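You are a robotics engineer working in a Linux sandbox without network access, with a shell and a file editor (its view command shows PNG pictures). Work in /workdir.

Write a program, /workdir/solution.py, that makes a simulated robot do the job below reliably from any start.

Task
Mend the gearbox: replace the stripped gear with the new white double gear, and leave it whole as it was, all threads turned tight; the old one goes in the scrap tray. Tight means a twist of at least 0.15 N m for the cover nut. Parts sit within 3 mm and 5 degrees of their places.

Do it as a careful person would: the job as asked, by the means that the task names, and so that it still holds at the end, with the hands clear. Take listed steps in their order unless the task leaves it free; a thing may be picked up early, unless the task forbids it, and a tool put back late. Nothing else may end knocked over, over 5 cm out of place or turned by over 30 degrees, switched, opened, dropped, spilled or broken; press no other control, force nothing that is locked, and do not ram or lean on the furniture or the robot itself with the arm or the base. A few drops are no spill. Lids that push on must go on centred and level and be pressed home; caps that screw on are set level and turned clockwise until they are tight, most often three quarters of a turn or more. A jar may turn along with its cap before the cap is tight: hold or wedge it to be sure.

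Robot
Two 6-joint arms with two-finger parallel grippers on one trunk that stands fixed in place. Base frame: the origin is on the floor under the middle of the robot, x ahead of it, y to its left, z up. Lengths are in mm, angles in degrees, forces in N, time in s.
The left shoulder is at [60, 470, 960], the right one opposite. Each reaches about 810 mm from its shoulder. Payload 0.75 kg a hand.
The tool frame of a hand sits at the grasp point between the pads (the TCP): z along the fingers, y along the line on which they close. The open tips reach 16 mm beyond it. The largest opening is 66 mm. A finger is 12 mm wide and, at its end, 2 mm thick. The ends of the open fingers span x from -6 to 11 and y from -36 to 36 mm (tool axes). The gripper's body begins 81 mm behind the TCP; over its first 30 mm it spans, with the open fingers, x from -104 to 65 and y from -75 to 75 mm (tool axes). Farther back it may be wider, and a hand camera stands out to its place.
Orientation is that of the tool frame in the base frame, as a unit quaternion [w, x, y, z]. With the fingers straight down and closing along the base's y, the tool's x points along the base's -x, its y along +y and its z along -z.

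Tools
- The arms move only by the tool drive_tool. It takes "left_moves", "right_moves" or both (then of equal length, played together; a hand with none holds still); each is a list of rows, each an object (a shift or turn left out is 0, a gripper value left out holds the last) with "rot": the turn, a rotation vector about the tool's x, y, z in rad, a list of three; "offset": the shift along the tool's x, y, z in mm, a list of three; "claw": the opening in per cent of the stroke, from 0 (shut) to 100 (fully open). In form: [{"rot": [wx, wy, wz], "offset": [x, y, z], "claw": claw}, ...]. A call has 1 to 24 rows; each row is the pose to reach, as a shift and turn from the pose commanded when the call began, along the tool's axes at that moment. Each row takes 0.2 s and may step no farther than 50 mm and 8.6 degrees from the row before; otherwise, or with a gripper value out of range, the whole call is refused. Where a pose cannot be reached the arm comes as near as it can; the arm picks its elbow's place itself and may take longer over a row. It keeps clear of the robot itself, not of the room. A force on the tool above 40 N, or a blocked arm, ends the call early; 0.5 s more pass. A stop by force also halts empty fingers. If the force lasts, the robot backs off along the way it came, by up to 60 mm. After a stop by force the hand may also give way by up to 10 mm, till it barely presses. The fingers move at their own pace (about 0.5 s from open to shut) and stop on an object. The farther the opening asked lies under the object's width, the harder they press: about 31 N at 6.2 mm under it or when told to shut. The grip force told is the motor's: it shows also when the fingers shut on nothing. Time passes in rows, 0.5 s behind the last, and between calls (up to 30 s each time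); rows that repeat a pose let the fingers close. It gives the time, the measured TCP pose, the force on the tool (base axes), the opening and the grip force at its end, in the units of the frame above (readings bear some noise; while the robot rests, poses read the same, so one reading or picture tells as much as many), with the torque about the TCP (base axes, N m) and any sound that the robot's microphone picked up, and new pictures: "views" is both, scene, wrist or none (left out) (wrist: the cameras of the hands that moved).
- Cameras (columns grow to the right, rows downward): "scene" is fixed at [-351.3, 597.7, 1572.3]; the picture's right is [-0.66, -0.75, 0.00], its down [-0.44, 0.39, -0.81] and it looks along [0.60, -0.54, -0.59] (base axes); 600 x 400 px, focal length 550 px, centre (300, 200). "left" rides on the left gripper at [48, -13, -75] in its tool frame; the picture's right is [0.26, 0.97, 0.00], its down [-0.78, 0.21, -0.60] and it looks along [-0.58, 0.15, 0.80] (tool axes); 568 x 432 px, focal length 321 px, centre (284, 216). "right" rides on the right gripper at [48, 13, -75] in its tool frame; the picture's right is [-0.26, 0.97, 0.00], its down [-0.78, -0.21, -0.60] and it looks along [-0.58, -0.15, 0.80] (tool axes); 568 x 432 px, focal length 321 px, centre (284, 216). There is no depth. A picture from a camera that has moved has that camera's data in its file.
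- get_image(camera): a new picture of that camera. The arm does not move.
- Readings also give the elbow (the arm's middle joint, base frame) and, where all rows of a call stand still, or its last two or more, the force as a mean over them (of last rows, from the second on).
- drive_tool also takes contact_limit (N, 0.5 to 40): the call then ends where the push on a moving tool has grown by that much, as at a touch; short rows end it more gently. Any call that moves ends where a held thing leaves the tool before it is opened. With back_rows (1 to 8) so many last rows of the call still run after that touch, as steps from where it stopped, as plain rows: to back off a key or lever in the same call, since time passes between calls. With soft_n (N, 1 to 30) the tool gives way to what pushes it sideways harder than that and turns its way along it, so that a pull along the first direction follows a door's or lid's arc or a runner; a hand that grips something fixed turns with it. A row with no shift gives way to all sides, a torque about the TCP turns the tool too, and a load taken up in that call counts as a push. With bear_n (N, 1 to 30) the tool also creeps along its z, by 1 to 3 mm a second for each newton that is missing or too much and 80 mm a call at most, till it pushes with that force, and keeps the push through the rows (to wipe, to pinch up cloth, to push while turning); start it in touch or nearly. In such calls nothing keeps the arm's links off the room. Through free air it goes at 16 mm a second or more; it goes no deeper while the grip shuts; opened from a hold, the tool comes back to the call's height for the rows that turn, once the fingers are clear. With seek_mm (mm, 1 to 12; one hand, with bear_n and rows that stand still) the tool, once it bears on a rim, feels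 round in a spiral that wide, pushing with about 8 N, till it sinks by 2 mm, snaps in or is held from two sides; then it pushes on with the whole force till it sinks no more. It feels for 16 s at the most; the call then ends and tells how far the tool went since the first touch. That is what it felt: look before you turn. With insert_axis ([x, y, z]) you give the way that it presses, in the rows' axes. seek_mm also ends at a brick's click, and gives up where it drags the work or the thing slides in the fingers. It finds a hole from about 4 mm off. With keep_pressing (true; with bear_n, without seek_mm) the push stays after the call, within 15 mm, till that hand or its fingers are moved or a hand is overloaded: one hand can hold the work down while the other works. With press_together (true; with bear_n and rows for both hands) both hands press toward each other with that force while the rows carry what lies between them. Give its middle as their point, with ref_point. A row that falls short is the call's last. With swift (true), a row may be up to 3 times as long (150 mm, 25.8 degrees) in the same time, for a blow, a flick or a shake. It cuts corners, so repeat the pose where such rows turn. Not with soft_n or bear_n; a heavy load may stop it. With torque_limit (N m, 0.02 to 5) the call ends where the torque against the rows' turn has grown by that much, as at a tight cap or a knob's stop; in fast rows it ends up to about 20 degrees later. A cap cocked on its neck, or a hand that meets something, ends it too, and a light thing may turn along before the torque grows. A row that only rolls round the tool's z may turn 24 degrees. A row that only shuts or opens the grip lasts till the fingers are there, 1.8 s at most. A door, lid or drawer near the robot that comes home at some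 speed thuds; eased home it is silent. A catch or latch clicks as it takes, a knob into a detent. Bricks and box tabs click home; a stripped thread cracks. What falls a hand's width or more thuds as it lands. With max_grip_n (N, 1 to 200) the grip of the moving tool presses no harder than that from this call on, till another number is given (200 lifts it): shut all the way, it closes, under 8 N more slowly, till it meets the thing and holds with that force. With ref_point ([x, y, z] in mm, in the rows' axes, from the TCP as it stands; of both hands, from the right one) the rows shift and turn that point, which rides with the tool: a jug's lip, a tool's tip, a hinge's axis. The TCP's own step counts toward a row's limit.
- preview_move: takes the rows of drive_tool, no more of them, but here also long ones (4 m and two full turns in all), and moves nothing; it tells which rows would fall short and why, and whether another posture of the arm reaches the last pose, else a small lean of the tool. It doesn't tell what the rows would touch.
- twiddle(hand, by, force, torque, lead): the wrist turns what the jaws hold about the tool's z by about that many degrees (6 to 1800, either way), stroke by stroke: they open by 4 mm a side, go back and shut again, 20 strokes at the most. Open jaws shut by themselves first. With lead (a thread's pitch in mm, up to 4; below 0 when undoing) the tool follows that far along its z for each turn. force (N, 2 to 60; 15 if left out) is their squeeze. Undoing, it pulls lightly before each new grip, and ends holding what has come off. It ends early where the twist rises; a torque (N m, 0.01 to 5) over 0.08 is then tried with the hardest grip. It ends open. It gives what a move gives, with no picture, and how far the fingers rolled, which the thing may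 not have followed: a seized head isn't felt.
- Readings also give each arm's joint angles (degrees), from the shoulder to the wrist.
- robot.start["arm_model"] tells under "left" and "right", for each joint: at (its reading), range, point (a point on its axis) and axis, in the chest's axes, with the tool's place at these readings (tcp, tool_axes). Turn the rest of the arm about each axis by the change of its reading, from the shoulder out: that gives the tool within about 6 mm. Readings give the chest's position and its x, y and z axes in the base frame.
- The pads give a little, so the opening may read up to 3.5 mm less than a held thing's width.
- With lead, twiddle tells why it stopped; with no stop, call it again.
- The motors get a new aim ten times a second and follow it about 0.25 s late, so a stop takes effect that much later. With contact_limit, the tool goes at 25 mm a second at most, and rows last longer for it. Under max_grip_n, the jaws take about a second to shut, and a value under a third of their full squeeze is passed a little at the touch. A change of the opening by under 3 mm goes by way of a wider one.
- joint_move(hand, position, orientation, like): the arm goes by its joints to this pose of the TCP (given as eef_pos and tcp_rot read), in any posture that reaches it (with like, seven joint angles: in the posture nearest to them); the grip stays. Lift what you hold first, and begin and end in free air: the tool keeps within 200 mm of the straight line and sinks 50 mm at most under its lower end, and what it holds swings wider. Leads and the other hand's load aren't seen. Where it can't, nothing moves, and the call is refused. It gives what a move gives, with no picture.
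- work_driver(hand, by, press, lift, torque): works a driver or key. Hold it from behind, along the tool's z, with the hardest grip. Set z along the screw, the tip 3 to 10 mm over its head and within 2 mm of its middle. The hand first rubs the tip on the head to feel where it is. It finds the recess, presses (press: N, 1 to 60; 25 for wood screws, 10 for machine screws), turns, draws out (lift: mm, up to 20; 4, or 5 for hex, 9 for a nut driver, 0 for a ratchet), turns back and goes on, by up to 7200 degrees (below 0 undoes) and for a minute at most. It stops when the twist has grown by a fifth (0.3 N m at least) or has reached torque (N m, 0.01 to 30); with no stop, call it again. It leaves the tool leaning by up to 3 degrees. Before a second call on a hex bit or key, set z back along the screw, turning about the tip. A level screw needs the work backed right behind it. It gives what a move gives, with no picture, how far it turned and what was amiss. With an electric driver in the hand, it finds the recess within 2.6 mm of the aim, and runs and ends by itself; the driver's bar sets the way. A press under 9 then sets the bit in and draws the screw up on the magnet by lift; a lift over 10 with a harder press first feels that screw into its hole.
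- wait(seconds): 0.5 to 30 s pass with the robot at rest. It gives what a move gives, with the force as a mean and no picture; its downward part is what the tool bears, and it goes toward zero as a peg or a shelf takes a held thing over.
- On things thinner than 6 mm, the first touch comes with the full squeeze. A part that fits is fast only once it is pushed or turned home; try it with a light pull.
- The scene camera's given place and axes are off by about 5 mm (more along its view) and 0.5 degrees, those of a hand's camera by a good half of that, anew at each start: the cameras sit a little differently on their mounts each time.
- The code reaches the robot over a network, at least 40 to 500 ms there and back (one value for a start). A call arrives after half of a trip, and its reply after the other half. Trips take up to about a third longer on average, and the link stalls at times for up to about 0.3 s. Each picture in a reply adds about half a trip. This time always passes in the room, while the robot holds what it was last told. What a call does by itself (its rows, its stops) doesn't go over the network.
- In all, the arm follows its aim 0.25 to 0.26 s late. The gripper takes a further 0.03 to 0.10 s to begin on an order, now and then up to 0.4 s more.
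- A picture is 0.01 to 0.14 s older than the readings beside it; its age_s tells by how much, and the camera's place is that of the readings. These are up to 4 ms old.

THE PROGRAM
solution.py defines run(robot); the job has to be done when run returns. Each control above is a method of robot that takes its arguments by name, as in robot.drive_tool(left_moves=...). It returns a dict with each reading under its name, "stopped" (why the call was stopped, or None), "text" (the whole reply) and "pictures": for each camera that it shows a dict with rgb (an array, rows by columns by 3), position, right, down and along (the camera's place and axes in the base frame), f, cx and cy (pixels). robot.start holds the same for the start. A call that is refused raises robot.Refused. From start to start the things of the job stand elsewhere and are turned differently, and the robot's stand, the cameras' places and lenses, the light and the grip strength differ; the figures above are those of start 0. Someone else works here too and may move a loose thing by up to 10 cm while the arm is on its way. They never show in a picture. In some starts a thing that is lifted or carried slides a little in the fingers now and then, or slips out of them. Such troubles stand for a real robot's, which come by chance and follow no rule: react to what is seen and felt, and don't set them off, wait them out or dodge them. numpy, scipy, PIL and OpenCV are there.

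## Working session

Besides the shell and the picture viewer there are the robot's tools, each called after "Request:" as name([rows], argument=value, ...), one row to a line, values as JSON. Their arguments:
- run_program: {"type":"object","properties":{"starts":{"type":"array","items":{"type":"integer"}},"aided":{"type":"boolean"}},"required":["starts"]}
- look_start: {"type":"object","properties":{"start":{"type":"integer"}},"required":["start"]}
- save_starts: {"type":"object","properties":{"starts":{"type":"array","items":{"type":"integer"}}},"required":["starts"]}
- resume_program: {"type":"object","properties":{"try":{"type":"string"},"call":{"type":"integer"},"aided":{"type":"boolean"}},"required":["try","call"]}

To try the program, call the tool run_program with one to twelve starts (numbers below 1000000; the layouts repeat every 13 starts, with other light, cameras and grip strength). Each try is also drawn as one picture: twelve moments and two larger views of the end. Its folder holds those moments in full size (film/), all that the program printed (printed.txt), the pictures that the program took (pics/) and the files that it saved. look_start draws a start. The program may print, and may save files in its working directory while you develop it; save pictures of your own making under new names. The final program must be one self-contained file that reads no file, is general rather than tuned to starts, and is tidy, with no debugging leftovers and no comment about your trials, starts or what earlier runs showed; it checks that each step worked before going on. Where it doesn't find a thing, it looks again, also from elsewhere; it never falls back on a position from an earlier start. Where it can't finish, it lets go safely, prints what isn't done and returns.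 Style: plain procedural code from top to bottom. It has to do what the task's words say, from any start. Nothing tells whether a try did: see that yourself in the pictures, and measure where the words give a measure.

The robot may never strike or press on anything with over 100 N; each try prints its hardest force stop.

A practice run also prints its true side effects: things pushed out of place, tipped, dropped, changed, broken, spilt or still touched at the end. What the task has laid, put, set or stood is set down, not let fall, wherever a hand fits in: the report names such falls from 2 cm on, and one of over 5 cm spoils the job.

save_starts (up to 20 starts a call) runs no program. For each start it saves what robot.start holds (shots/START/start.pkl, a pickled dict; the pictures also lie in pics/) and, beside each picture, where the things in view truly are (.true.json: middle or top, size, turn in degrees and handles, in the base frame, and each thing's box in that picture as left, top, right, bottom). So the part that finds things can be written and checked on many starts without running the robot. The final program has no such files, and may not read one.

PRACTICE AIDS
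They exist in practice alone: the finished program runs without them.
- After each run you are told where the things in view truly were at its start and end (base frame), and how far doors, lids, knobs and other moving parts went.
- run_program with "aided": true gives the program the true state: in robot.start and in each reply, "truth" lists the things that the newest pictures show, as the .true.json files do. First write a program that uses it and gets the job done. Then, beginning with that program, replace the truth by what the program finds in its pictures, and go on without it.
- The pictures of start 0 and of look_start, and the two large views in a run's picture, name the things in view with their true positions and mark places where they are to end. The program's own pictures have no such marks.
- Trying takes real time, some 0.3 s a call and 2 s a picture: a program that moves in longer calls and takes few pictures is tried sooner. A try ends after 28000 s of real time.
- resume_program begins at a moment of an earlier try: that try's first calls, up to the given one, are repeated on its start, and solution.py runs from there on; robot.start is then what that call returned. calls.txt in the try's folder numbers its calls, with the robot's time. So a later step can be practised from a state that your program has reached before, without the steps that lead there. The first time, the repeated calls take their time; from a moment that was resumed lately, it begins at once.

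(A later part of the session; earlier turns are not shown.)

```bash
cd /workdir; cat dev/job.py
```

```text
# ---------------------------------------------------------------- taking and setting down

NUTS = ("left nut", "right nut")
THREAD = 6.0
STROKE = 330.0
ADVANCE = 0.91
TIGHT = 0.15
AJAR = 50


def seat(name, z=None):
    level = SEATS[name][1] + STATE["slack"].get(name, 0.0)
    return STATE["where"]["gearbox"] @ shift(SEATS[name][0], 0, level if z is None else z)


def entry(name):
    return SHAFT_TOP if name.endswith("gear") else STUD_TOP


def hover(name):
    return seat(name, entry(name) + 4.5)


def height(hand):
    return held_pose(hand)[2, 3] - STATE["where"]["gearbox"][2, 3]


def holder(name):
    return next((hand for hand in HANDS if STATE[hand]["holds"] == name), None)


def opening(name):
    return 100 if name == "cover" else AJAR


def grip_pose(hand, name, P, tilt, flip=0, aside=0):
    """The hand's pose for a part at P, however that slants: on the hub of a gear, else low on its sides.
    aside shifts the grip along the cover (mm), or turns it round any other part (degrees)."""
    tips = {"nut": 4.5, "cover": 2.5}.get(kind(name), HEIGHTS[kind(name)] - 10)
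    z = tips + 5.5 * np.cos(np.radians(tilt)) + 6 * np.sin(np.radians(abs(tilt)))
    x, yaw = (aside, heading(P) + flip) if name == "cover" else (0, bearing(hand, P) + aside)
    level = upright(P, P[2, 3])
    return P @ inv(level) @ tool_pose(apply(level, [x, 0, z]), yaw, tilt, (3, 0, 10.5))


def choose_grip(name, *places, hands=HANDS):
    """The hand, and the least tilt, with which a part can be held at all of the places."""
    options = []
    for hand in hands:
        for flip in (0, 180) if name == "cover" else (0,):
            for tilt in range(0, 49, 2):
                poses = [grip_pose(hand, name, P, tilt, flip) for P in places]
                if all(within_reach(hand, T) for T in poses):
                    longest, swing = max(stretch(hand, T) for T in poses), max(swing_of(hand, T) for T in poses)
                    options.append((10 * tilt + 0.1 * longest + 0.2 * swing, hand, tilt, flip))
                    break
    return min(options)[1:] if options else None


def come_down(hand, name, goal, tolerance, claw=None, back=(55, 22)):
    """Approaches goal(), which follows what is seen of the named thing, and settles there.
    An empty hand comes along its fingers, a full one from straight above."""
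    def short(by):
        T = shift(z=by) @ goal() if STATE[hand]["holds"] else goal() @ shift(z=-by)
        return raised(hand, T, T[2, 3])

    make_room_for(hand)
    for _ in range(2):
        known = goal()
        travel(hand, short(back[0]), claw)
        expect(hand, name, FAR)
        if apart(known, goal()) < 10:
            break
    lower(hand, short(back[1]))
    expect(hand, name)
    lower(hand, goal())
    relax(hand)
    for _ in range(3):
        expect(hand, name)
        known = tool(hand)
        if settle(hand, goal(), *tolerance) and np.linalg.norm(known[:3, 3] - tool(hand)[:3, 3]) < 8:
            return
    raise Failed(f"the {hand} hand does not settle at the {name}")


def shut_on(hand, name):
    why = set_claw(hand, 0)
    size = {"nut": 21, "cover": 43}.get(kind(name), 17)
    if why or abs(width(hand) - size) > 2.5 + 1.5 * (name == "cover"):
        set_claw(hand, opening(name))
        lift(hand, 30)
        raise Failed(f"the fingers missed the {name}")


def take_hold(hand, name, P):
    shut_on(hand, name)
    grip = inv(tool(hand)) @ P
    grip[1, 3] = 0.0
    if name != "cover":
        grip = grip @ spin(facing(tool(hand)) - heading(P))
    STATE[hand].update(holds=name, grip=grip)


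def let_go(hand, name):
    STATE[hand]["holds"] = None
    relax(hand)
    set_claw(hand, opening(name))
    lift(hand, 35)


def placing(hand, P, swing=0.0):
    """The hand's pose that has the held part at P. With a round part it faces away from the shoulder, plus swing."""
    T = P @ inv(STATE[hand]["grip"])
    if STATE[hand]["holds"] == "cover":
        return T
    return about(P[:3, 3], spin(bearing(hand, P) + swing - facing(T))[:3, :3]) @ T


def touch_down(hand, P):
    """Lowers the held part from above P until it meets something, and tells whether it then stands at P."""
    goal = shift(z=-5 - 8 / stiffness(hand)) @ placing(hand, P)
    for limit in (8, 12, 16, 20):
        stopped = follow(hand, [aim_for(hand, goal)], pace=5, contact_limit=limit)
        touching, above = stopped or push(hand) > 3, held_pose(hand)[2, 3] - P[2, 3]
        if push(hand) > 5 or above < (2.5 if touching else -7):
            break
        if not stopped:
            goal = shift(z=-6) @ goal
    return touching and -7 < above < 9


def park(hand, next_hand=None):
    name = STATE[hand]["holds"]
    make_room_for(hand)
    P = parking_place(hand, next_hand or hand)
    travel(hand, shift(z=35) @ placing(hand, P))
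    look(hand)
    if not touch_down(hand, P):
        STATE["blocked"].append((name, P))
        lift(hand, 30)
        raise Failed(f"the {name} does not come to stand on the table")
    STATE["where"][name] = upright(held_pose(hand), TABLE)
    let_go(hand, name)
    check(hand, name)


def finger_room(name, T):
    """How far the open fingers of a hand at T stay from the things beside the named part."""
    room = clearance(np.ones((len(MAP_X), len(MAP_Y)), np.uint8), name)
    spans, tips = 0.33 * opening(name) + np.array([4, 12]), T @ shift(z=16)
    return max(room_at(room, upright(tips, 0), grid((0,), (*spans, *-spans))), tips[2, 3] - TABLE - HEIGHTS["tray"])


def fouling(name, T):
    """How deep a hand at T, closing on the named part, reaches into the gearbox or the table."""
    gap = 0.33 * opening(name)
    tips = [(x, y, 16) for x in (-2, 4, 10) for y in (gap + 3, gap - 3, 24 if name == "cover" else 11)]
    shanks = [(x, gap + 9 - 0.4 * z, z) for x in (-14, 0, 14) for z in (0, -15, -30, -45)]
    half = np.array(tips + shanks + [(x, y, -81) for x in range(-100, 66, 15) for y in range(0, 76, 15)], float)
    u, v, z = apply(inv(STATE["where"]["gearbox"]) @ T, np.vstack([half, half * [1, -1, 1]])).T
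    solids = [(-STUD_X, 9, STUD_TOP), (STUD_X, 9, STUD_TOP), (PINION_X, 15, 14)]
    solids += [(x, 6, SHAFT_TOP) for x in (MIDDLE_X, BLUE_X)]
    for x, bottom in (SEATS[part] for part in STATE["fitted"] if part.endswith("gear")):
        solids += [(x, 29, bottom + 10), (x, 12, HUB_TOP)]
    top = np.where((abs(u) < 90) & (abs(v) < 38), 0.0, TABLE - PLATE - 5)
    for x, radius, level in solids:
        top = np.where(np.hypot(u - x, v) < radius, np.maximum(top, level), top)
    return np.clip(top - z, 0, 10).sum()


def under_plate(name):
    u, v, _ = apply(inv(STATE["where"]["gearbox"]) @ STATE["where"][name], np.insert(footprint(name), 2, 0, axis=1)).T
    return any((abs(u) < 86) & (abs(v) < 34))


def drag_clear(hand, name, yaw, tilt):
    """Draws a part that lies hard by the gearbox away from it, with the shut fingertips pressed on its top."""
    def over(z):
        point = STATE["where"][name][:3, 3] + (11 if name == "cover" else 21) * away + [0, 0, z]
        return tool_pose(point, yaw, tilt, (4, 0, 16))

    box, P = STATE["where"]["gearbox"], STATE["where"][name]
    u, v, _ = apply(inv(box), P[:3, 3])
    away = box[:3, :3] @ [u - np.clip(u, -STUD_X, STUD_X), v, 0] / max(1, from_gearbox(P))
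    make_room_for(hand)
    travel(hand, over(58), 0)
    expect(hand, name, FAR)
    lower(hand, over(18))
    sink(hand, 16)
    press(hand, 8)
    follow(hand, [frame(35 * away) @ STATE[hand]["aim"]], pace=4)
    STATE["where"][name] = frame(35 * away) @ STATE["where"][name]
    lift(hand, 30)
    visit(hand, name)


def pick_up(name, hand, tilt, flip):
    def grip(aside):
        return grip_pose(hand, name, STATE["where"][name], tilt, flip, aside)

    def merit(aside):
        T = grip(aside)
        return within_reach(hand, T), min(12, finger_room(name, T)) - fouling(name, T) - 0.04 * abs(aside)

    margin = 3.0 * (name == "cover")
    choices = range(-60, 61, 10) if name == "cover" else range(-120, 121, 15)
    for _ in range(2):
        flat = kind(name) != "nut" and not lies_askew(name, STATE["where"][name])
        if flat and (under_plate(name) or max(map(merit, choices))[1] < -12):
            drag_clear(hand, name, facing(grip(0)), tilt)
    roomiest = max(choices, key=merit)
    come_down(hand, name, lambda: shift(z=margin) @ grip(roomiest), (2.0, 2.2), opening(name))
    if margin:
        sink(hand, margin + 3)
    take_hold(hand, name, STATE["where"][name])
    del STATE["where"][name]
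    lift(hand, 30)
    look(hand)


def fetch(name, target):
    """Gets a part into a hand that can take it to target(), setting it down nearer on the way if need be."""
    for _ in range(4):
        hand = holder(name)
        if hand and within_reach(hand, placing(hand, target()), 8):
            return hand
        nearest = min(HANDS, key=lambda h: stretch(h, grip_pose(h, name, target(), 0)))
        if hand:
            park(hand, nearest)
        if kind(name) == "nut":
            bring_within_reach()
        grip = choose_grip(name, STATE["where"][name], target())
        if not grip or grip[1] > (0 if kind(name) == "nut" else 48):
            grip = choose_grip(name, STATE["where"][name], hands=[nearest]) or choose_grip(name, STATE["where"][name])
        if not grip:
            break
        pick_up(name, *grip)
    raise Failed(f"the {name} lies out of reach")


def parking_place(hand, next_hand):
    """A clear place on the table for the held part, not far off and well within reach of the next hand.
    The nuts leave the widest spaces to the larger parts, and a gear, which can roll, keeps away from the edge."""
    name, here = STATE[hand]["holds"], tool(hand)
    top = table_top()
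    room, from_edge = clearance(bare_wood() & top, name), inside(top)
    outline = np.vstack([footprint(name), grid((0,), (-45, 45) if name == "cover" else (-22, 22))])
    offset, places = heading(held_pose(hand)) - facing(here), []
    for x, y in grid(np.arange(290, 640, 10), np.arange(-560, 561, 10)):
        place = shift(x, y, TABLE)
        from_box = from_gearbox(place)
        if from_box < 85 or room_at(room, place) < 18 or distance(hand, place) < 260:
            continue
        merit = 0.4 * min(from_box, 120) - 0.12 * apart(place, here) - 0.25 * max(0, distance(next_hand, place) - 470)
        merit += 0.4 * min(room_at(from_edge, place), 130 if name.endswith("gear") else 45)
        for swing in range(-80, 81, 20) if name == "cover" else (0,):
            P = place @ spin(bearing(hand, place) + swing + offset)
            gap = room_at(room, P, outline)
            if gap >= 4:
                waste = 0.8 * gap * (kind(name) == "nut")
                places.append((merit + 20 * np.log(min(gap, 40)) - waste - 0.03 * abs(swing), P))
    for _, P in sorted(places, key=lambda item: -item[0]):
        if stretch(hand, placing(hand, P)) < REACH - 15:
            return P
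    raise Failed(f"there is no room on the table for the {name}")


# ---------------------------------------------------------------- sliding the gearbox

def stud_stretch(hand, box, name):
    return stretch(hand, grip_pose(hand, name, box @ shift(SEATS[name][0], 0, STUD_TOP + 4.5), 0))


def studs_stretch(box):
    return max(min(stud_stretch(hand, box, name) for hand in HANDS) for name in NUTS)


def nearer_place():
    """The clear place closest to the gearbox's own at which an upright hand reaches each stud."""
    room = clearance(table_top(), "gearbox")
    shifts = [(x, y, a) for x in range(-120, 21, 5) for y in range(-80, 81, 5) for a in range(-18, 19, 6)]
    for x, y, a in sorted(shifts, key=lambda s: np.hypot(s[0], s[1]) + 0.8 * abs(s[2])):
        P = shift(x, y) @ STATE["home"] @ spin(a)
        if room_at(room, P, footprint("gearbox")) > 12 and studs_stretch(P) < REACH - 10:
            return P
    raise Failed("there is no room to draw the gearbox nearer")


def slide_gearbox(destination):
    """Takes the gearbox by its cover and slides it over the table to destination()."""
    grip = choose_grip("cover", seat("cover"), destination() @ shift(z=SEATS["cover"][1]))
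    if not grip:
        raise Failed("the gearbox is out of reach")
    hand, tilt, flip = grip
    come_down(hand, "gearbox", lambda: grip_pose(hand, "cover", seat("cover"), tilt, flip), (3, 2.2), 100)
    box, goal = STATE["where"]["gearbox"], destination()
    shut_on(hand, "cover")
    in_hand = inv(upright(tool(hand), 0)) @ box
    for share in (1, 0.7, 0.7):
        rest = share * unstep(inv(box) @ upright(goal, box[2, 3]))
        follow(hand, [box @ step(rest) @ inv(box) @ STATE[hand]["aim"]], pace=5, turn_pace=2)
        box = STATE["where"]["gearbox"] = upright(tool(hand), 0) @ in_hand
        if apart(box, goal) < 6:
            break
    follow(hand, [aim_for(hand, shift(z=-2) @ tool(hand))])
    let_go(hand, "cover")
    check(hand, "gearbox")


def bring_within_reach():
    if studs_stretch(STATE["where"]["gearbox"]) > REACH:
        slide_gearbox(nearer_place)


def slide_back():
    for _ in range(3):
        off = inv(STATE["home"]) @ STATE["where"]["gearbox"]
        if apart(off, shift()) < 25 and abs(heading(off)) < 16:
            return
        slide_gearbox(lambda: STATE["home"])
    raise Failed("the gearbox does not stay in its place")


# ---------------------------------------------------------------- the cover nuts

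def round_nut(hand, name, yaw, pad=0.2):
    """The pose that has the pads round a nut on its stud, and their tips clear of the cover."""
    T = tool_pose(seat(name, COVER_TOP + 6.5 + 0.6 * STATE["slack"][name])[:3, 3], yaw, 0, (pad, 0, 16))
    if stretch(hand, T) > REACH + 10:
        raise Failed(f"the {name} is too far away")
    return T


def go_to_nut(name):
    bring_within_reach()
    hand = min(HANDS, key=lambda h: stud_stretch(h, STATE["where"]["gearbox"], name))
    way = bearing(hand, seat(name))
    yaw = way + wrap(heading(seat(name)) - way, 180)
    come_down(hand, "gearbox", lambda: round_nut(hand, name, yaw), (3, 2.2), AJAR)
    return hand


def new_grip(hand, name, at_roll, pad=0.2):
    """Opens, rolls back, centres the fingers on the nut as it is then seen and shuts them again."""
    send(hand, [(STILL, AJAR)] + rolling(at_roll - roll(hand), AJAR))
    view = look(hand)
    sight(hand, "gearbox", view=view)
    known = seat(name)
    T, share = best(fit_thing(view, name, known, (doubt, 0.8, 0.15, 0)) for doubt in (2.5, 6))
    if share > 0.55:
        STATE["where"]["gearbox"] = shift(*(T - known)[:2, 3]) @ STATE["where"]["gearbox"]
    elif STATE["slack"][name] > THREAD - 2:
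        STATE["fitted"].remove(name)
        STATE["lost"] = (hand, name, known)
    if share <= 0.55 or not settle(hand, round_nut(hand, name, facing(tool(hand)), pad), 1.1, 2.5):
        leave_nut(hand)
        raise Failed(f"the fingers are not round the {name}")
    shut_on(hand, name)


def leave_nut(hand):
    relax(hand)
    send(hand, [(STILL, AJAR)] + rolling(-roll(hand), AJAR))
    lift(hand, 35)
    check(hand, "gearbox")


def unscrew(hand, name):
    """Turns a nut a little past the end of its thread and keeps hold of it."""
    for _ in range(int(np.ceil((THREAD + 0.3 - STATE["slack"][name]) / ADVANCE))):
        new_grip(hand, name, STROKE / 2)
        if not STATE["slack"][name]:
            press(hand, 10)
            send(hand, rolling(-40, pace=6))
            relax(hand)
        send(hand, rolling(-STROKE / 2 - roll(hand)))
        STATE["slack"][name] = min(THREAD, STATE["slack"][name] + ADVANCE)


def tighten(name):
    hand = go_to_nut(name)
    for _ in range(12):
        new_grip(hand, name, -STROKE / 2)
        why = send(hand, rolling(STROKE, pace=23.9 if STATE["slack"][name] > 2 else 13.8), torque_limit=0.1)
        STATE["slack"][name] = max(0.0, STATE["slack"][name] - ADVANCE * (roll(hand) / STROKE + 0.5))
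        if why and pull_tight(hand, name):
            break
    else:
        leave_nut(hand)
        raise Failed(f"the {name} does not come tight")
    leave_nut(hand)
    if STATE["slack"][name] > 2.5:
        remove(name)
        raise Failed(f"the {name} jammed before it was down")
    STATE["slack"][name] = 0.0


def pull_tight(hand, name):
    """Turns a nut slowly till it takes the full twist, and then somewhat farther. Tells whether it came to that.
    Up to the full twist the hand presses down, so that the gearbox stays put."""
    for _ in range(3):
        new_grip(hand, name, min(roll(hand), 80), 3.2)
        press(hand, 8)
        if not send(hand, rolling(60, pace=3), torque_limit=TIGHT):
            return False
        send(hand, rolling(18, pace=3))
        if twist(hand) > TIGHT + 0.06:
            break
    return True


# ---------------------------------------------------------------- taking off and putting on

def draw_off(hand, name):
    """Lifts the held part clear of its pin, twice if it slides down in the fingers.
    One that takes the gearbox along is set back and let go."""
    back, level = eased(hand, 0), height(hand)
    for _ in range(2):
        lift(hand, entry(name) - height(hand) + 12)
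        if push(hand) < -8:
            break
        if kind(name) == "nut":
            back = back @ spin(-roll(hand))
            send(hand, rolling(-roll(hand)))
        view = look(hand)
        box, share = fit_thing(view, "gearbox", STATE["where"]["gearbox"], LOOSE)
        if share <= 0.55 or (inv(box) @ held_pose(hand))[2, 3] > entry(name):
            return check(hand, "gearbox", view)
        if height(hand) > entry(name) + 6:
            break
    follow(hand, [back], pace=5)
    STATE["fitted"].add(name)
    if kind(name) == "nut":
        STATE["slack"][name] = THREAD - 1.5 * ADVANCE
    elif level > SEATS[name][1] + 2.5:
        STATE["slack"][name] = level - SEATS[name][1]
    let_go(hand, name)
    raise Failed(f"the {name} has not come free")


def take_off(name, onward=None):
    """Lifts a part off the gearbox, in a grip that also suits the place where it goes next."""
    if kind(name) == "nut":
        hand = go_to_nut(name)
        unscrew(hand, name)
    else:
        grip = choose_grip(name, seat(name), *([] if onward is None else [onward])) or choose_grip(name, seat(name))
        if not grip:
            raise Failed(f"the {name} is out of reach")
        hand, tilt, flip = grip
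        come_down(hand, "gearbox", lambda: grip_pose(hand, name, seat(name), tilt, flip), (1.8, 2.2), opening(name))
    take_hold(hand, name, seat(name))
    STATE["fitted"].remove(name)
    if kind(name) != "nut":
        STATE["slack"].pop(name, None)
    draw_off(hand, name)
    return hand


def twisted(hand, angle):
    """The aim, turned about the held part's own axis."""
    aim = STATE[hand]["aim"]
    return about(held_pose(hand)[:3, 3] - tool(hand)[:3, 3] + aim[:3, 3], spin(angle)[:3, :3]) @ aim


def press_on(hand, turns=(0,), rest=2, **options):
    """Bears down on the held part while turning it to each of the angles."""
    down = -STATE[hand]["aim"][2, :3]
    follow(hand, [twisted(hand, angle) for angle in turns], rest=rest, bear_n=5, insert_axis=down.tolist(), **options)


def centre_again(hand, name, point, angle=0):
    """Takes the load off a part that sticks, brings that point of the tool over its pin and turns it on a little."""
    follow(hand, [eased(hand, 0.9 * play(hand))])
    nudge(hand, seat(name)[:3, 3] - apply(tool(hand), point), 0)
    follow(hand, [twisted(hand, angle)])
    poise(hand)


def work_home(hand, name):
    """Presses the held part down its pins, feeling for their tips and for the gaps between teeth."""
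    home, before = SEATS[name][1], np.inf
    pinch = apply(STATE[hand]["grip"], [0, 0, HEIGHTS[name] - 5])
    poise(hand)
    press_on(hand, rest=int((entry(name) - home) / 3) + 5)
    for tries_left in range(11, -1, -1):
        sight(hand, "gearbox")
        level, miss = height(hand), apart(held_pose(hand), seat(name))
        if miss > 6 or level < home + 2.2 or not tries_left:
            return miss <= 6 and level < home + 2.2
        if level > entry(name) - 3:
            if miss > 1.5:
                centre_again(hand, name, STATE[hand]["grip"][:3, 3])
            press_on(hand, seek_mm=4)
        elif name == "cover":
            press_on(hand, (1.5, -1.5, 0), turn_pace=0.5)
        else:
            if level > before - 2 or slant(held_pose(hand)) > 3.5:
                centre_again(hand, name, pinch, 5)
            press_on(hand, (10, -10, 0), turn_pace=3)
        before = level


def holds_fast(hand):
    """Pulls lightly on the held part and tells whether it stays put or takes up the gearbox's weight."""
    level = tool(hand)[2, 3]
    follow(hand, [eased(hand, 0.6 * play(hand))])
    for _ in range(16):
        follow(hand, [shift(z=2.5) @ STATE[hand]["aim"]])
        rise = tool(hand)[2, 3] - level
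        if push(hand) < -8 or rise > 9:
            break
    fast = push(hand) < -6.5 or rise < 6
    if fast and rise > 1.5:
        follow(hand, [eased(hand, -rise)], pace=8)
    return fast


def start_thread(hand, name):
    """Sets the held nut on its stud and turns it on a little. Tells whether the thread has caught."""
    poise(hand)
    press_on(hand, rest=6)
    sight(hand, "gearbox")
    miss = apart(held_pose(hand), seat(name))
    if miss > 2:
        centre_again(hand, name, STATE[hand]["grip"][:3, 3])
    if miss > 1.5 or height(hand) > STUD_TOP - 1:
        press_on(hand, seek_mm=4)
    press(hand, 4)
    if roll(hand) > 10:
        follow(hand, [twisted(hand, angle) for angle in np.linspace(0, roll(hand) - 10, 5)[1:]])
    follow(hand, [twisted(hand, -angle) for angle in range(15, 151, 15)], torque_limit=TIGHT)
    return holds_fast(hand)


def best_swing(hand, name):
    """The held part hides least of the gearbox where the camera looks across it."""
    across = wrap(heading(seat(name)) + 90 - bearing(hand, seat(name)), 180)
    for swing in np.linspace(np.clip(across, -60, 60), 0, 7):
        if stretch(hand, placing(hand, hover(name), swing)) < REACH + 2:
            break
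    return swing


def put_on(name):
    hand = fetch(name, lambda: hover(name))
    swing = best_swing(hand, name)
    come_down(hand, "gearbox", lambda: placing(hand, hover(name), swing), (0.8, 2.5, 0.4 if name == "cover" else 10),
              back=(42, 18))
    if not (start_thread if kind(name) == "nut" else work_home)(hand, name):
        draw_off(hand, name)
        park(hand)
        raise Failed(f"the {name} did not go on")
    if kind(name) == "nut":
        STATE["slack"][name] = THREAD - 0.3
    STATE["fitted"].add(name)
    let_go(hand, name)
    check(hand, "gearbox")


def remove(name):
    hand = take_off(name) if name in STATE["fitted"] else holder(name)
    if hand:
        park(hand)
    else:
        visit(min(HANDS, key=lambda h: distance(h, STATE["where"][name])), name)


def scrap(name):
    def floor():
        return upright(STATE["where"]["tray"], TABLE + 4)

    if name in STATE["fitted"]:
        take_off(name, floor())
    hand = fetch(name, floor)
    visit(hand, "tray")
    hand = fetch(name, floor)
    travel(hand, shift(z=40) @ placing(hand, floor()))
    look(hand)
    if not touch_down(hand, floor()):
        lift(hand, 30)
        raise Failed(f"the {name} does not stand in the tray")
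    STATE["where"][name] = upright(held_pose(hand), TABLE + 4)
    let_go(hand, name)
    visit(hand, "tray")
    check(hand, name)
    if apart(STATE["where"][name], floor()) > 32:
        raise Failed(f"the {name} is not in the tray")


def refit(name):
    if name in STATE["fitted"] and kind(name) != "nut" and name in STATE["slack"]:
        take_off(name)
    if name not in STATE["fitted"]:
        put_on(name)
    if kind(name) == "nut":
        tighten(name)


def back_on_its_pin(hand, name):
    """Looks whether a part has slipped straight down its pin, and notes how far."""
    view = view_from_above(hand, seat(name), 190)
    sight(hand, "gearbox", FAR, view)
    T, share = best(fit_thing(view, name, seat(name, z), spread) for spread in ((1, 1.5, 1, 1), (4, 4, 5, 3))
                    for z in np.arange(SEATS[name][1], entry(name) + 1, 4))
    wrong_colour = name.endswith("gear") and not has_its_colour(view, name, T)
    if share < 0.6 or wrong_colour or slant(T) > 6 or apart(T, seat(name)) > 4:
        return False
    above = T[2, 3] - seat(name, SEATS[name][1])[2, 3]
    if kind(name) != "nut" and above > 2.5:
        STATE["slack"][name] = above
    STATE["fitted"].add(name)
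    STATE["where"].pop(name, None)
    return True


def recover(hand, name, last):
    """Finds the part that has slipped out of the hand. One that lies askew or by the gearbox is laid elsewhere."""
    lift(hand, 30)
    if apart(last, seat(name)) > 30 or not back_on_its_pin(hand, name):
        STATE["where"][name] = last
        search(hand, name)
        P = STATE["where"][name]
        grip = choose_grip(name, P)
        if grip and (lies_askew(name, P) or from_gearbox(P) < 75):
            pick_up(name, *grip)
    STATE["lost"] = None
    if holder(name):
        park(holder(name))


def attempt(action, *arguments):
    """Does a step, beginning it anew from how things then are whenever something goes wrong."""
    for tries_left in range(4, -1, -1):
        try:
            if STATE["lost"] and action != withdraw:
                recover(*STATE["lost"])
            return action(*arguments)
        except Failed as trouble:
            if not tries_left:
                raise
            print("Once more:", trouble)


def withdraw(hand):
    """Sets down what the hand holds and takes the hand out of the way."""
    if STATE[hand]["holds"]:
        park(hand)
    if width(hand) < 30:
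        relax(hand)
        set_claw(hand, AJAR)
    retire(hand)


def run(robot):
    STATE.update(robot=robot, reply=robot.start, where={}, views=[], blocked=[], lost=None,
                 slack=dict.fromkeys(NUTS, 0.0), fitted={*NUTS, "cover", "blue gear", "stripped gear"})
    set_up_arms(robot.start)
    steps = [(remove, name) for name in (*NUTS, "cover", "blue gear")] + [(scrap, "stripped gear")]
    steps += [(refit, name) for name in ("white gear", "blue gear", "cover", *NUTS[::-1])] + [(slide_back,)]
    try:
        survey()
        while steps:
            attempt(*steps[0])
            steps.pop(0)
    except Failed as trouble:
        print("Stopped:", trouble)
        print("Not done:", "; ".join(" ".join((action.__name__, *names)) for action, *names in steps))
    for hand in sorted(HANDS, key=lambda h: tool(h)[2, 3]):
        try:
            attempt(withdraw, hand)
        except Failed as trouble:
            print(f"The {hand} hand is not clear:", trouble)
```

```bash
cd /workdir; for s in 164 146 142 148; do echo "== $s"; cat runs/038_start$s/printed.txt | head -20; grep -n '!!!!!\|=====\|-----' runs/038_start$s/trace.txt | cut -c1-160 | tail -25; done; ls runs/038_start164; cat dev/tr.sh; cat dev/inject.py
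```

```text
== 164
Once more: the cover was let go
Once more: the blue gear was let go
Once more: the cover was let go
Once more: the right arm could not go on: something is in the way
Once more: the cover is not where it was
Once more: the cover is not where it was
Stopped: the cover is not where it was
29:===== remove left nut
98:===== remove right nut
169:===== remove cover
180:----- inject cover row 4 of 24 zone 4 rel [ 89.2 -25.7  99. ]
183:!!!!! Once more: the cover was let go []
184:----- recover cover [ 423.6 -187.9  846.1]
193:===== remove blue gear
211:===== refit blue gear
221:----- inject blue gear row 8 of 12 zone 3 rel [ 97.4 -24.1  99. ]
224:!!!!! Once more: the blue gear was let go ['bl 0.84']
225:----- recover blue gear [426.2 -70.3 857.6]
267:===== refit cover
282:----- inject cover row 4 of 10 zone 4 rel [ 52.9 -70.8  99.5]
285:!!!!! Once more: the cover was let go ['co 0.76']
286:----- recover cover [378.9 -95.3 863.4]
305:!!!!! Once more: the right arm could not go on: something is in the way []
306:----- recover cover [378.9 -95.3 863.4]
318:!!!!! Once more: the cover is not where it was []
319:----- recover cover [378.9 -95.3 863.4]
331:!!!!! Once more: the cover is not where it was []
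332:----- recover cover [378.9 -95.3 863.4]
344:!!!!! Stopped: the cover is not where it was []
== 146
Once more: the cover was let go
Once more: the cover is not where it was
Once more: the cover is not where it was
Once more: the cover is not where it was
Stopped: the cover is not where it was
29:===== remove left nut
116:===== remove right nut
188:===== remove cover
199:----- inject cover row 2 of 16 zone 4 rel [ 31.7 -11.2  99.1]
202:!!!!! Once more: the cover was let go []
203:----- recover cover [ 386.3 -134.1  843.8]
213:!!!!! Once more: the cover is not where it was []
214:----- recover cover [ 386.3 -134.1  843.8]
224:!!!!! Once more: the cover is not where it was []
225:----- recover cover [ 386.3 -134.1  843.8]
235:!!!!! Once more: the cover is not where it was []
236:----- recover cover [ 386.3 -134.1  843.8]
246:!!!!! Stopped: the cover is not where it was []
== 142
Once more: the cover was let go
Once more: the blue gear was let go
Once more: the blue gear is nowhere to be seen
Once more: the blue gear is nowhere to be seen
Once more: the blue gear is nowhere to be seen
Stopped: the blue gear is nowhere to be seen
37:===== remove left nut
106:===== remove right nut
174:===== remove cover
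188:----- inject cover row 5 of 24 zone 4 rel [-125.1   27.3   99.5]
191:!!!!! Once more: the cover was let go []
192:----- recover cover [352.2 252.3 850.2]
201:===== remove blue gear
214:----- inject blue gear row 5 of 19 zone 5 rel [-82.9  36.8  99.7]
217:!!!!! Once more: the blue gear was let go []
218:----- recover blue gear [374.7 211.3 846.8]
228:!!!!! Once more: the blue gear is nowhere to be seen ['bl 0.46', 'bl 0.49', 'bl 0.47', 'bl 0.38', 'bl 0.44', 'bl 0.29']
229:----- recover blue gear [374.7 211.3 846.8]
239:!!!!! Once more: the blue gear is nowhere to be seen ['bl 0.51', 'bl 0.14', 'bl 0.48', 'bl 0.39', 'bl 0.46', 'bl 0.28']
240:----- recover blue gear [374.7 211.3 846.8]
250:!!!!! Once more: the blue gear is nowhere to be seen ['bl 0.49', 'bl 0.44', 'bl 0.47', 'bl 0.41', 'bl 0.45', 'bl 0.47']
251:----- recover blue gear [374.7 211.3 846.8]
261:!!!!! Stopped: the blue gear is nowhere to be seen ['bl 0.40', 'bl 0.31', 'bl 0.49', 'bl 0.43', 'bl 0.45', 'bl 0.29']
== 148
Once more: the cover was let go
Once more: the blue gear was let go
Once more: the right arm could not go on: something is in the way
Once more: the right arm could not go on: something is in the way
Once more: the right arm could not go on: something is in the way
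Stopped: the right arm could not go on: something is in the way
29:===== remove left nut
100:===== remove right nut
160:===== remove cover
172:----- inject cover row 2 of 16 zone 4 rel [-31.7 -13.4  99.8]
175:!!!!! Once more: the cover was let go []
176:----- recover cover [387.9 106.5 847.1]
212:===== remove blue gear
224:----- inject blue gear row 4 of 14 zone 3 rel [114.7  51.1 100.1]
227:!!!!! Once more: the blue gear was let go []
228:----- recover blue gear [ 433.7 -162.6  841.9]
240:!!!!! Once more: the right arm could not go on: something is in the way []
241:----- recover blue gear [ 433.7 -162.6  841.9]
253:!!!!! Once more: the right arm could not go on: something is in the way []
254:----- recover blue gear [ 433.7 -162.6  841.9]
266:!!!!! Once more: the right arm could not go on: something is in the way []
267:----- recover blue gear [ 433.7 -162.6  841.9]
279:!!!!! Stopped: the right arm could not go on: something is in the way []
calls.txt
film
film.png
log.pkl
pics
printed.txt
solution.py
trace.txt
#!/bin/sh
# tr.sh run from to : compact trace
sed -n "$2,$3p" /workdir/runs/$1/trace.txt | sed -e 's/  */ /g' -e 's/\[ /[/g' -e 's/ \]/]/g' -e "s/ (the readings are from after the stop)//" -e "s/the commanded pose is now the measured one//" -e "s/'//g" | sed -e "s/,* *\[*stops so far[^]]*\]//" | cut -c1-${4:-230}

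# ---- dev: lets parts go near the gearbox
import random, sys
PLAN = {'armed': False, 'rng': None}
_send_t = send
def send(hand, rows, **options):
    name = STATE[hand]['holds']; fr = sys._getframe(1); names = []
    while fr and len(names) < 5: names.append(fr.f_code.co_name); fr = fr.f_back
    if PLAN['armed'] and name and kind(name) != 'nut' and 'travel' in names and not options:
        aim = STATE[hand]['aim']; grip = STATE[hand]['grip']; lag = STATE[hand]['lag']
        Ps = [frame(-lag[:3]) @ corrected(hand, aim @ step(x)) @ grip for x, _ in rows]
        zone = [k for k, P in enumerate(Ps) if apart(P, seat(name)) > 6 and from_gearbox(P) < 75]
        if zone:
            k = PLAN['rng'].choice(zone); PLAN['armed'] = False
            say('----- inject', name, 'row', k, 'of', len(rows), 'zone', len(zone), 'rel', (inv(STATE['where']['gearbox']) @ Ps[k])[:3, 3])
            STATE[hand]['holds'] = None
            _send_t(hand, [(x, 100 if j > k else None) for j, (x, _) in enumerate((rows + rows[-1:] * 2)[:min(24, k + 3)])])
            STATE['lost'] = (hand, name, held_pose(hand))
            STATE['robot'].wait(seconds=1); look_at_scene(); seen()
            raise Failed(f'the {name} was let go')
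    return _send_t(hand, rows, **options)

def run(robot):
    robot = Tracer(robot); PLAN['rng'] = random.Random(int(robot.start['left_eef_pos'][0] * 1000 + robot.start['right_eef_pos'][1] * 77))
    STATE.update(robot=robot, reply=robot.start, where={}, views=[], blocked=[], lost=None,
                 slack=dict.fromkeys(NUTS, 0.0), fitted={*NUTS, "cover", "blue gear", "stripped gear"})
    set_up_arms(robot.start)
    try:
        survey()
        for name in NUTS: attempt(remove, name)
        for _ in range(3):
            for action, name in ((remove, 'cover'), (remove, 'blue gear'), (refit, 'blue gear'), (refit, 'cover')):
                PLAN['armed'] = name == 'cover' or PLAN['rng'].random() < 0.5
                attempt(action, name)
                if STATE['reply']['time_s'] > 470: return
    except Failed as trouble:
        print('Stopped:', trouble); look_at_scene(); seen()
    finally: dump()
```

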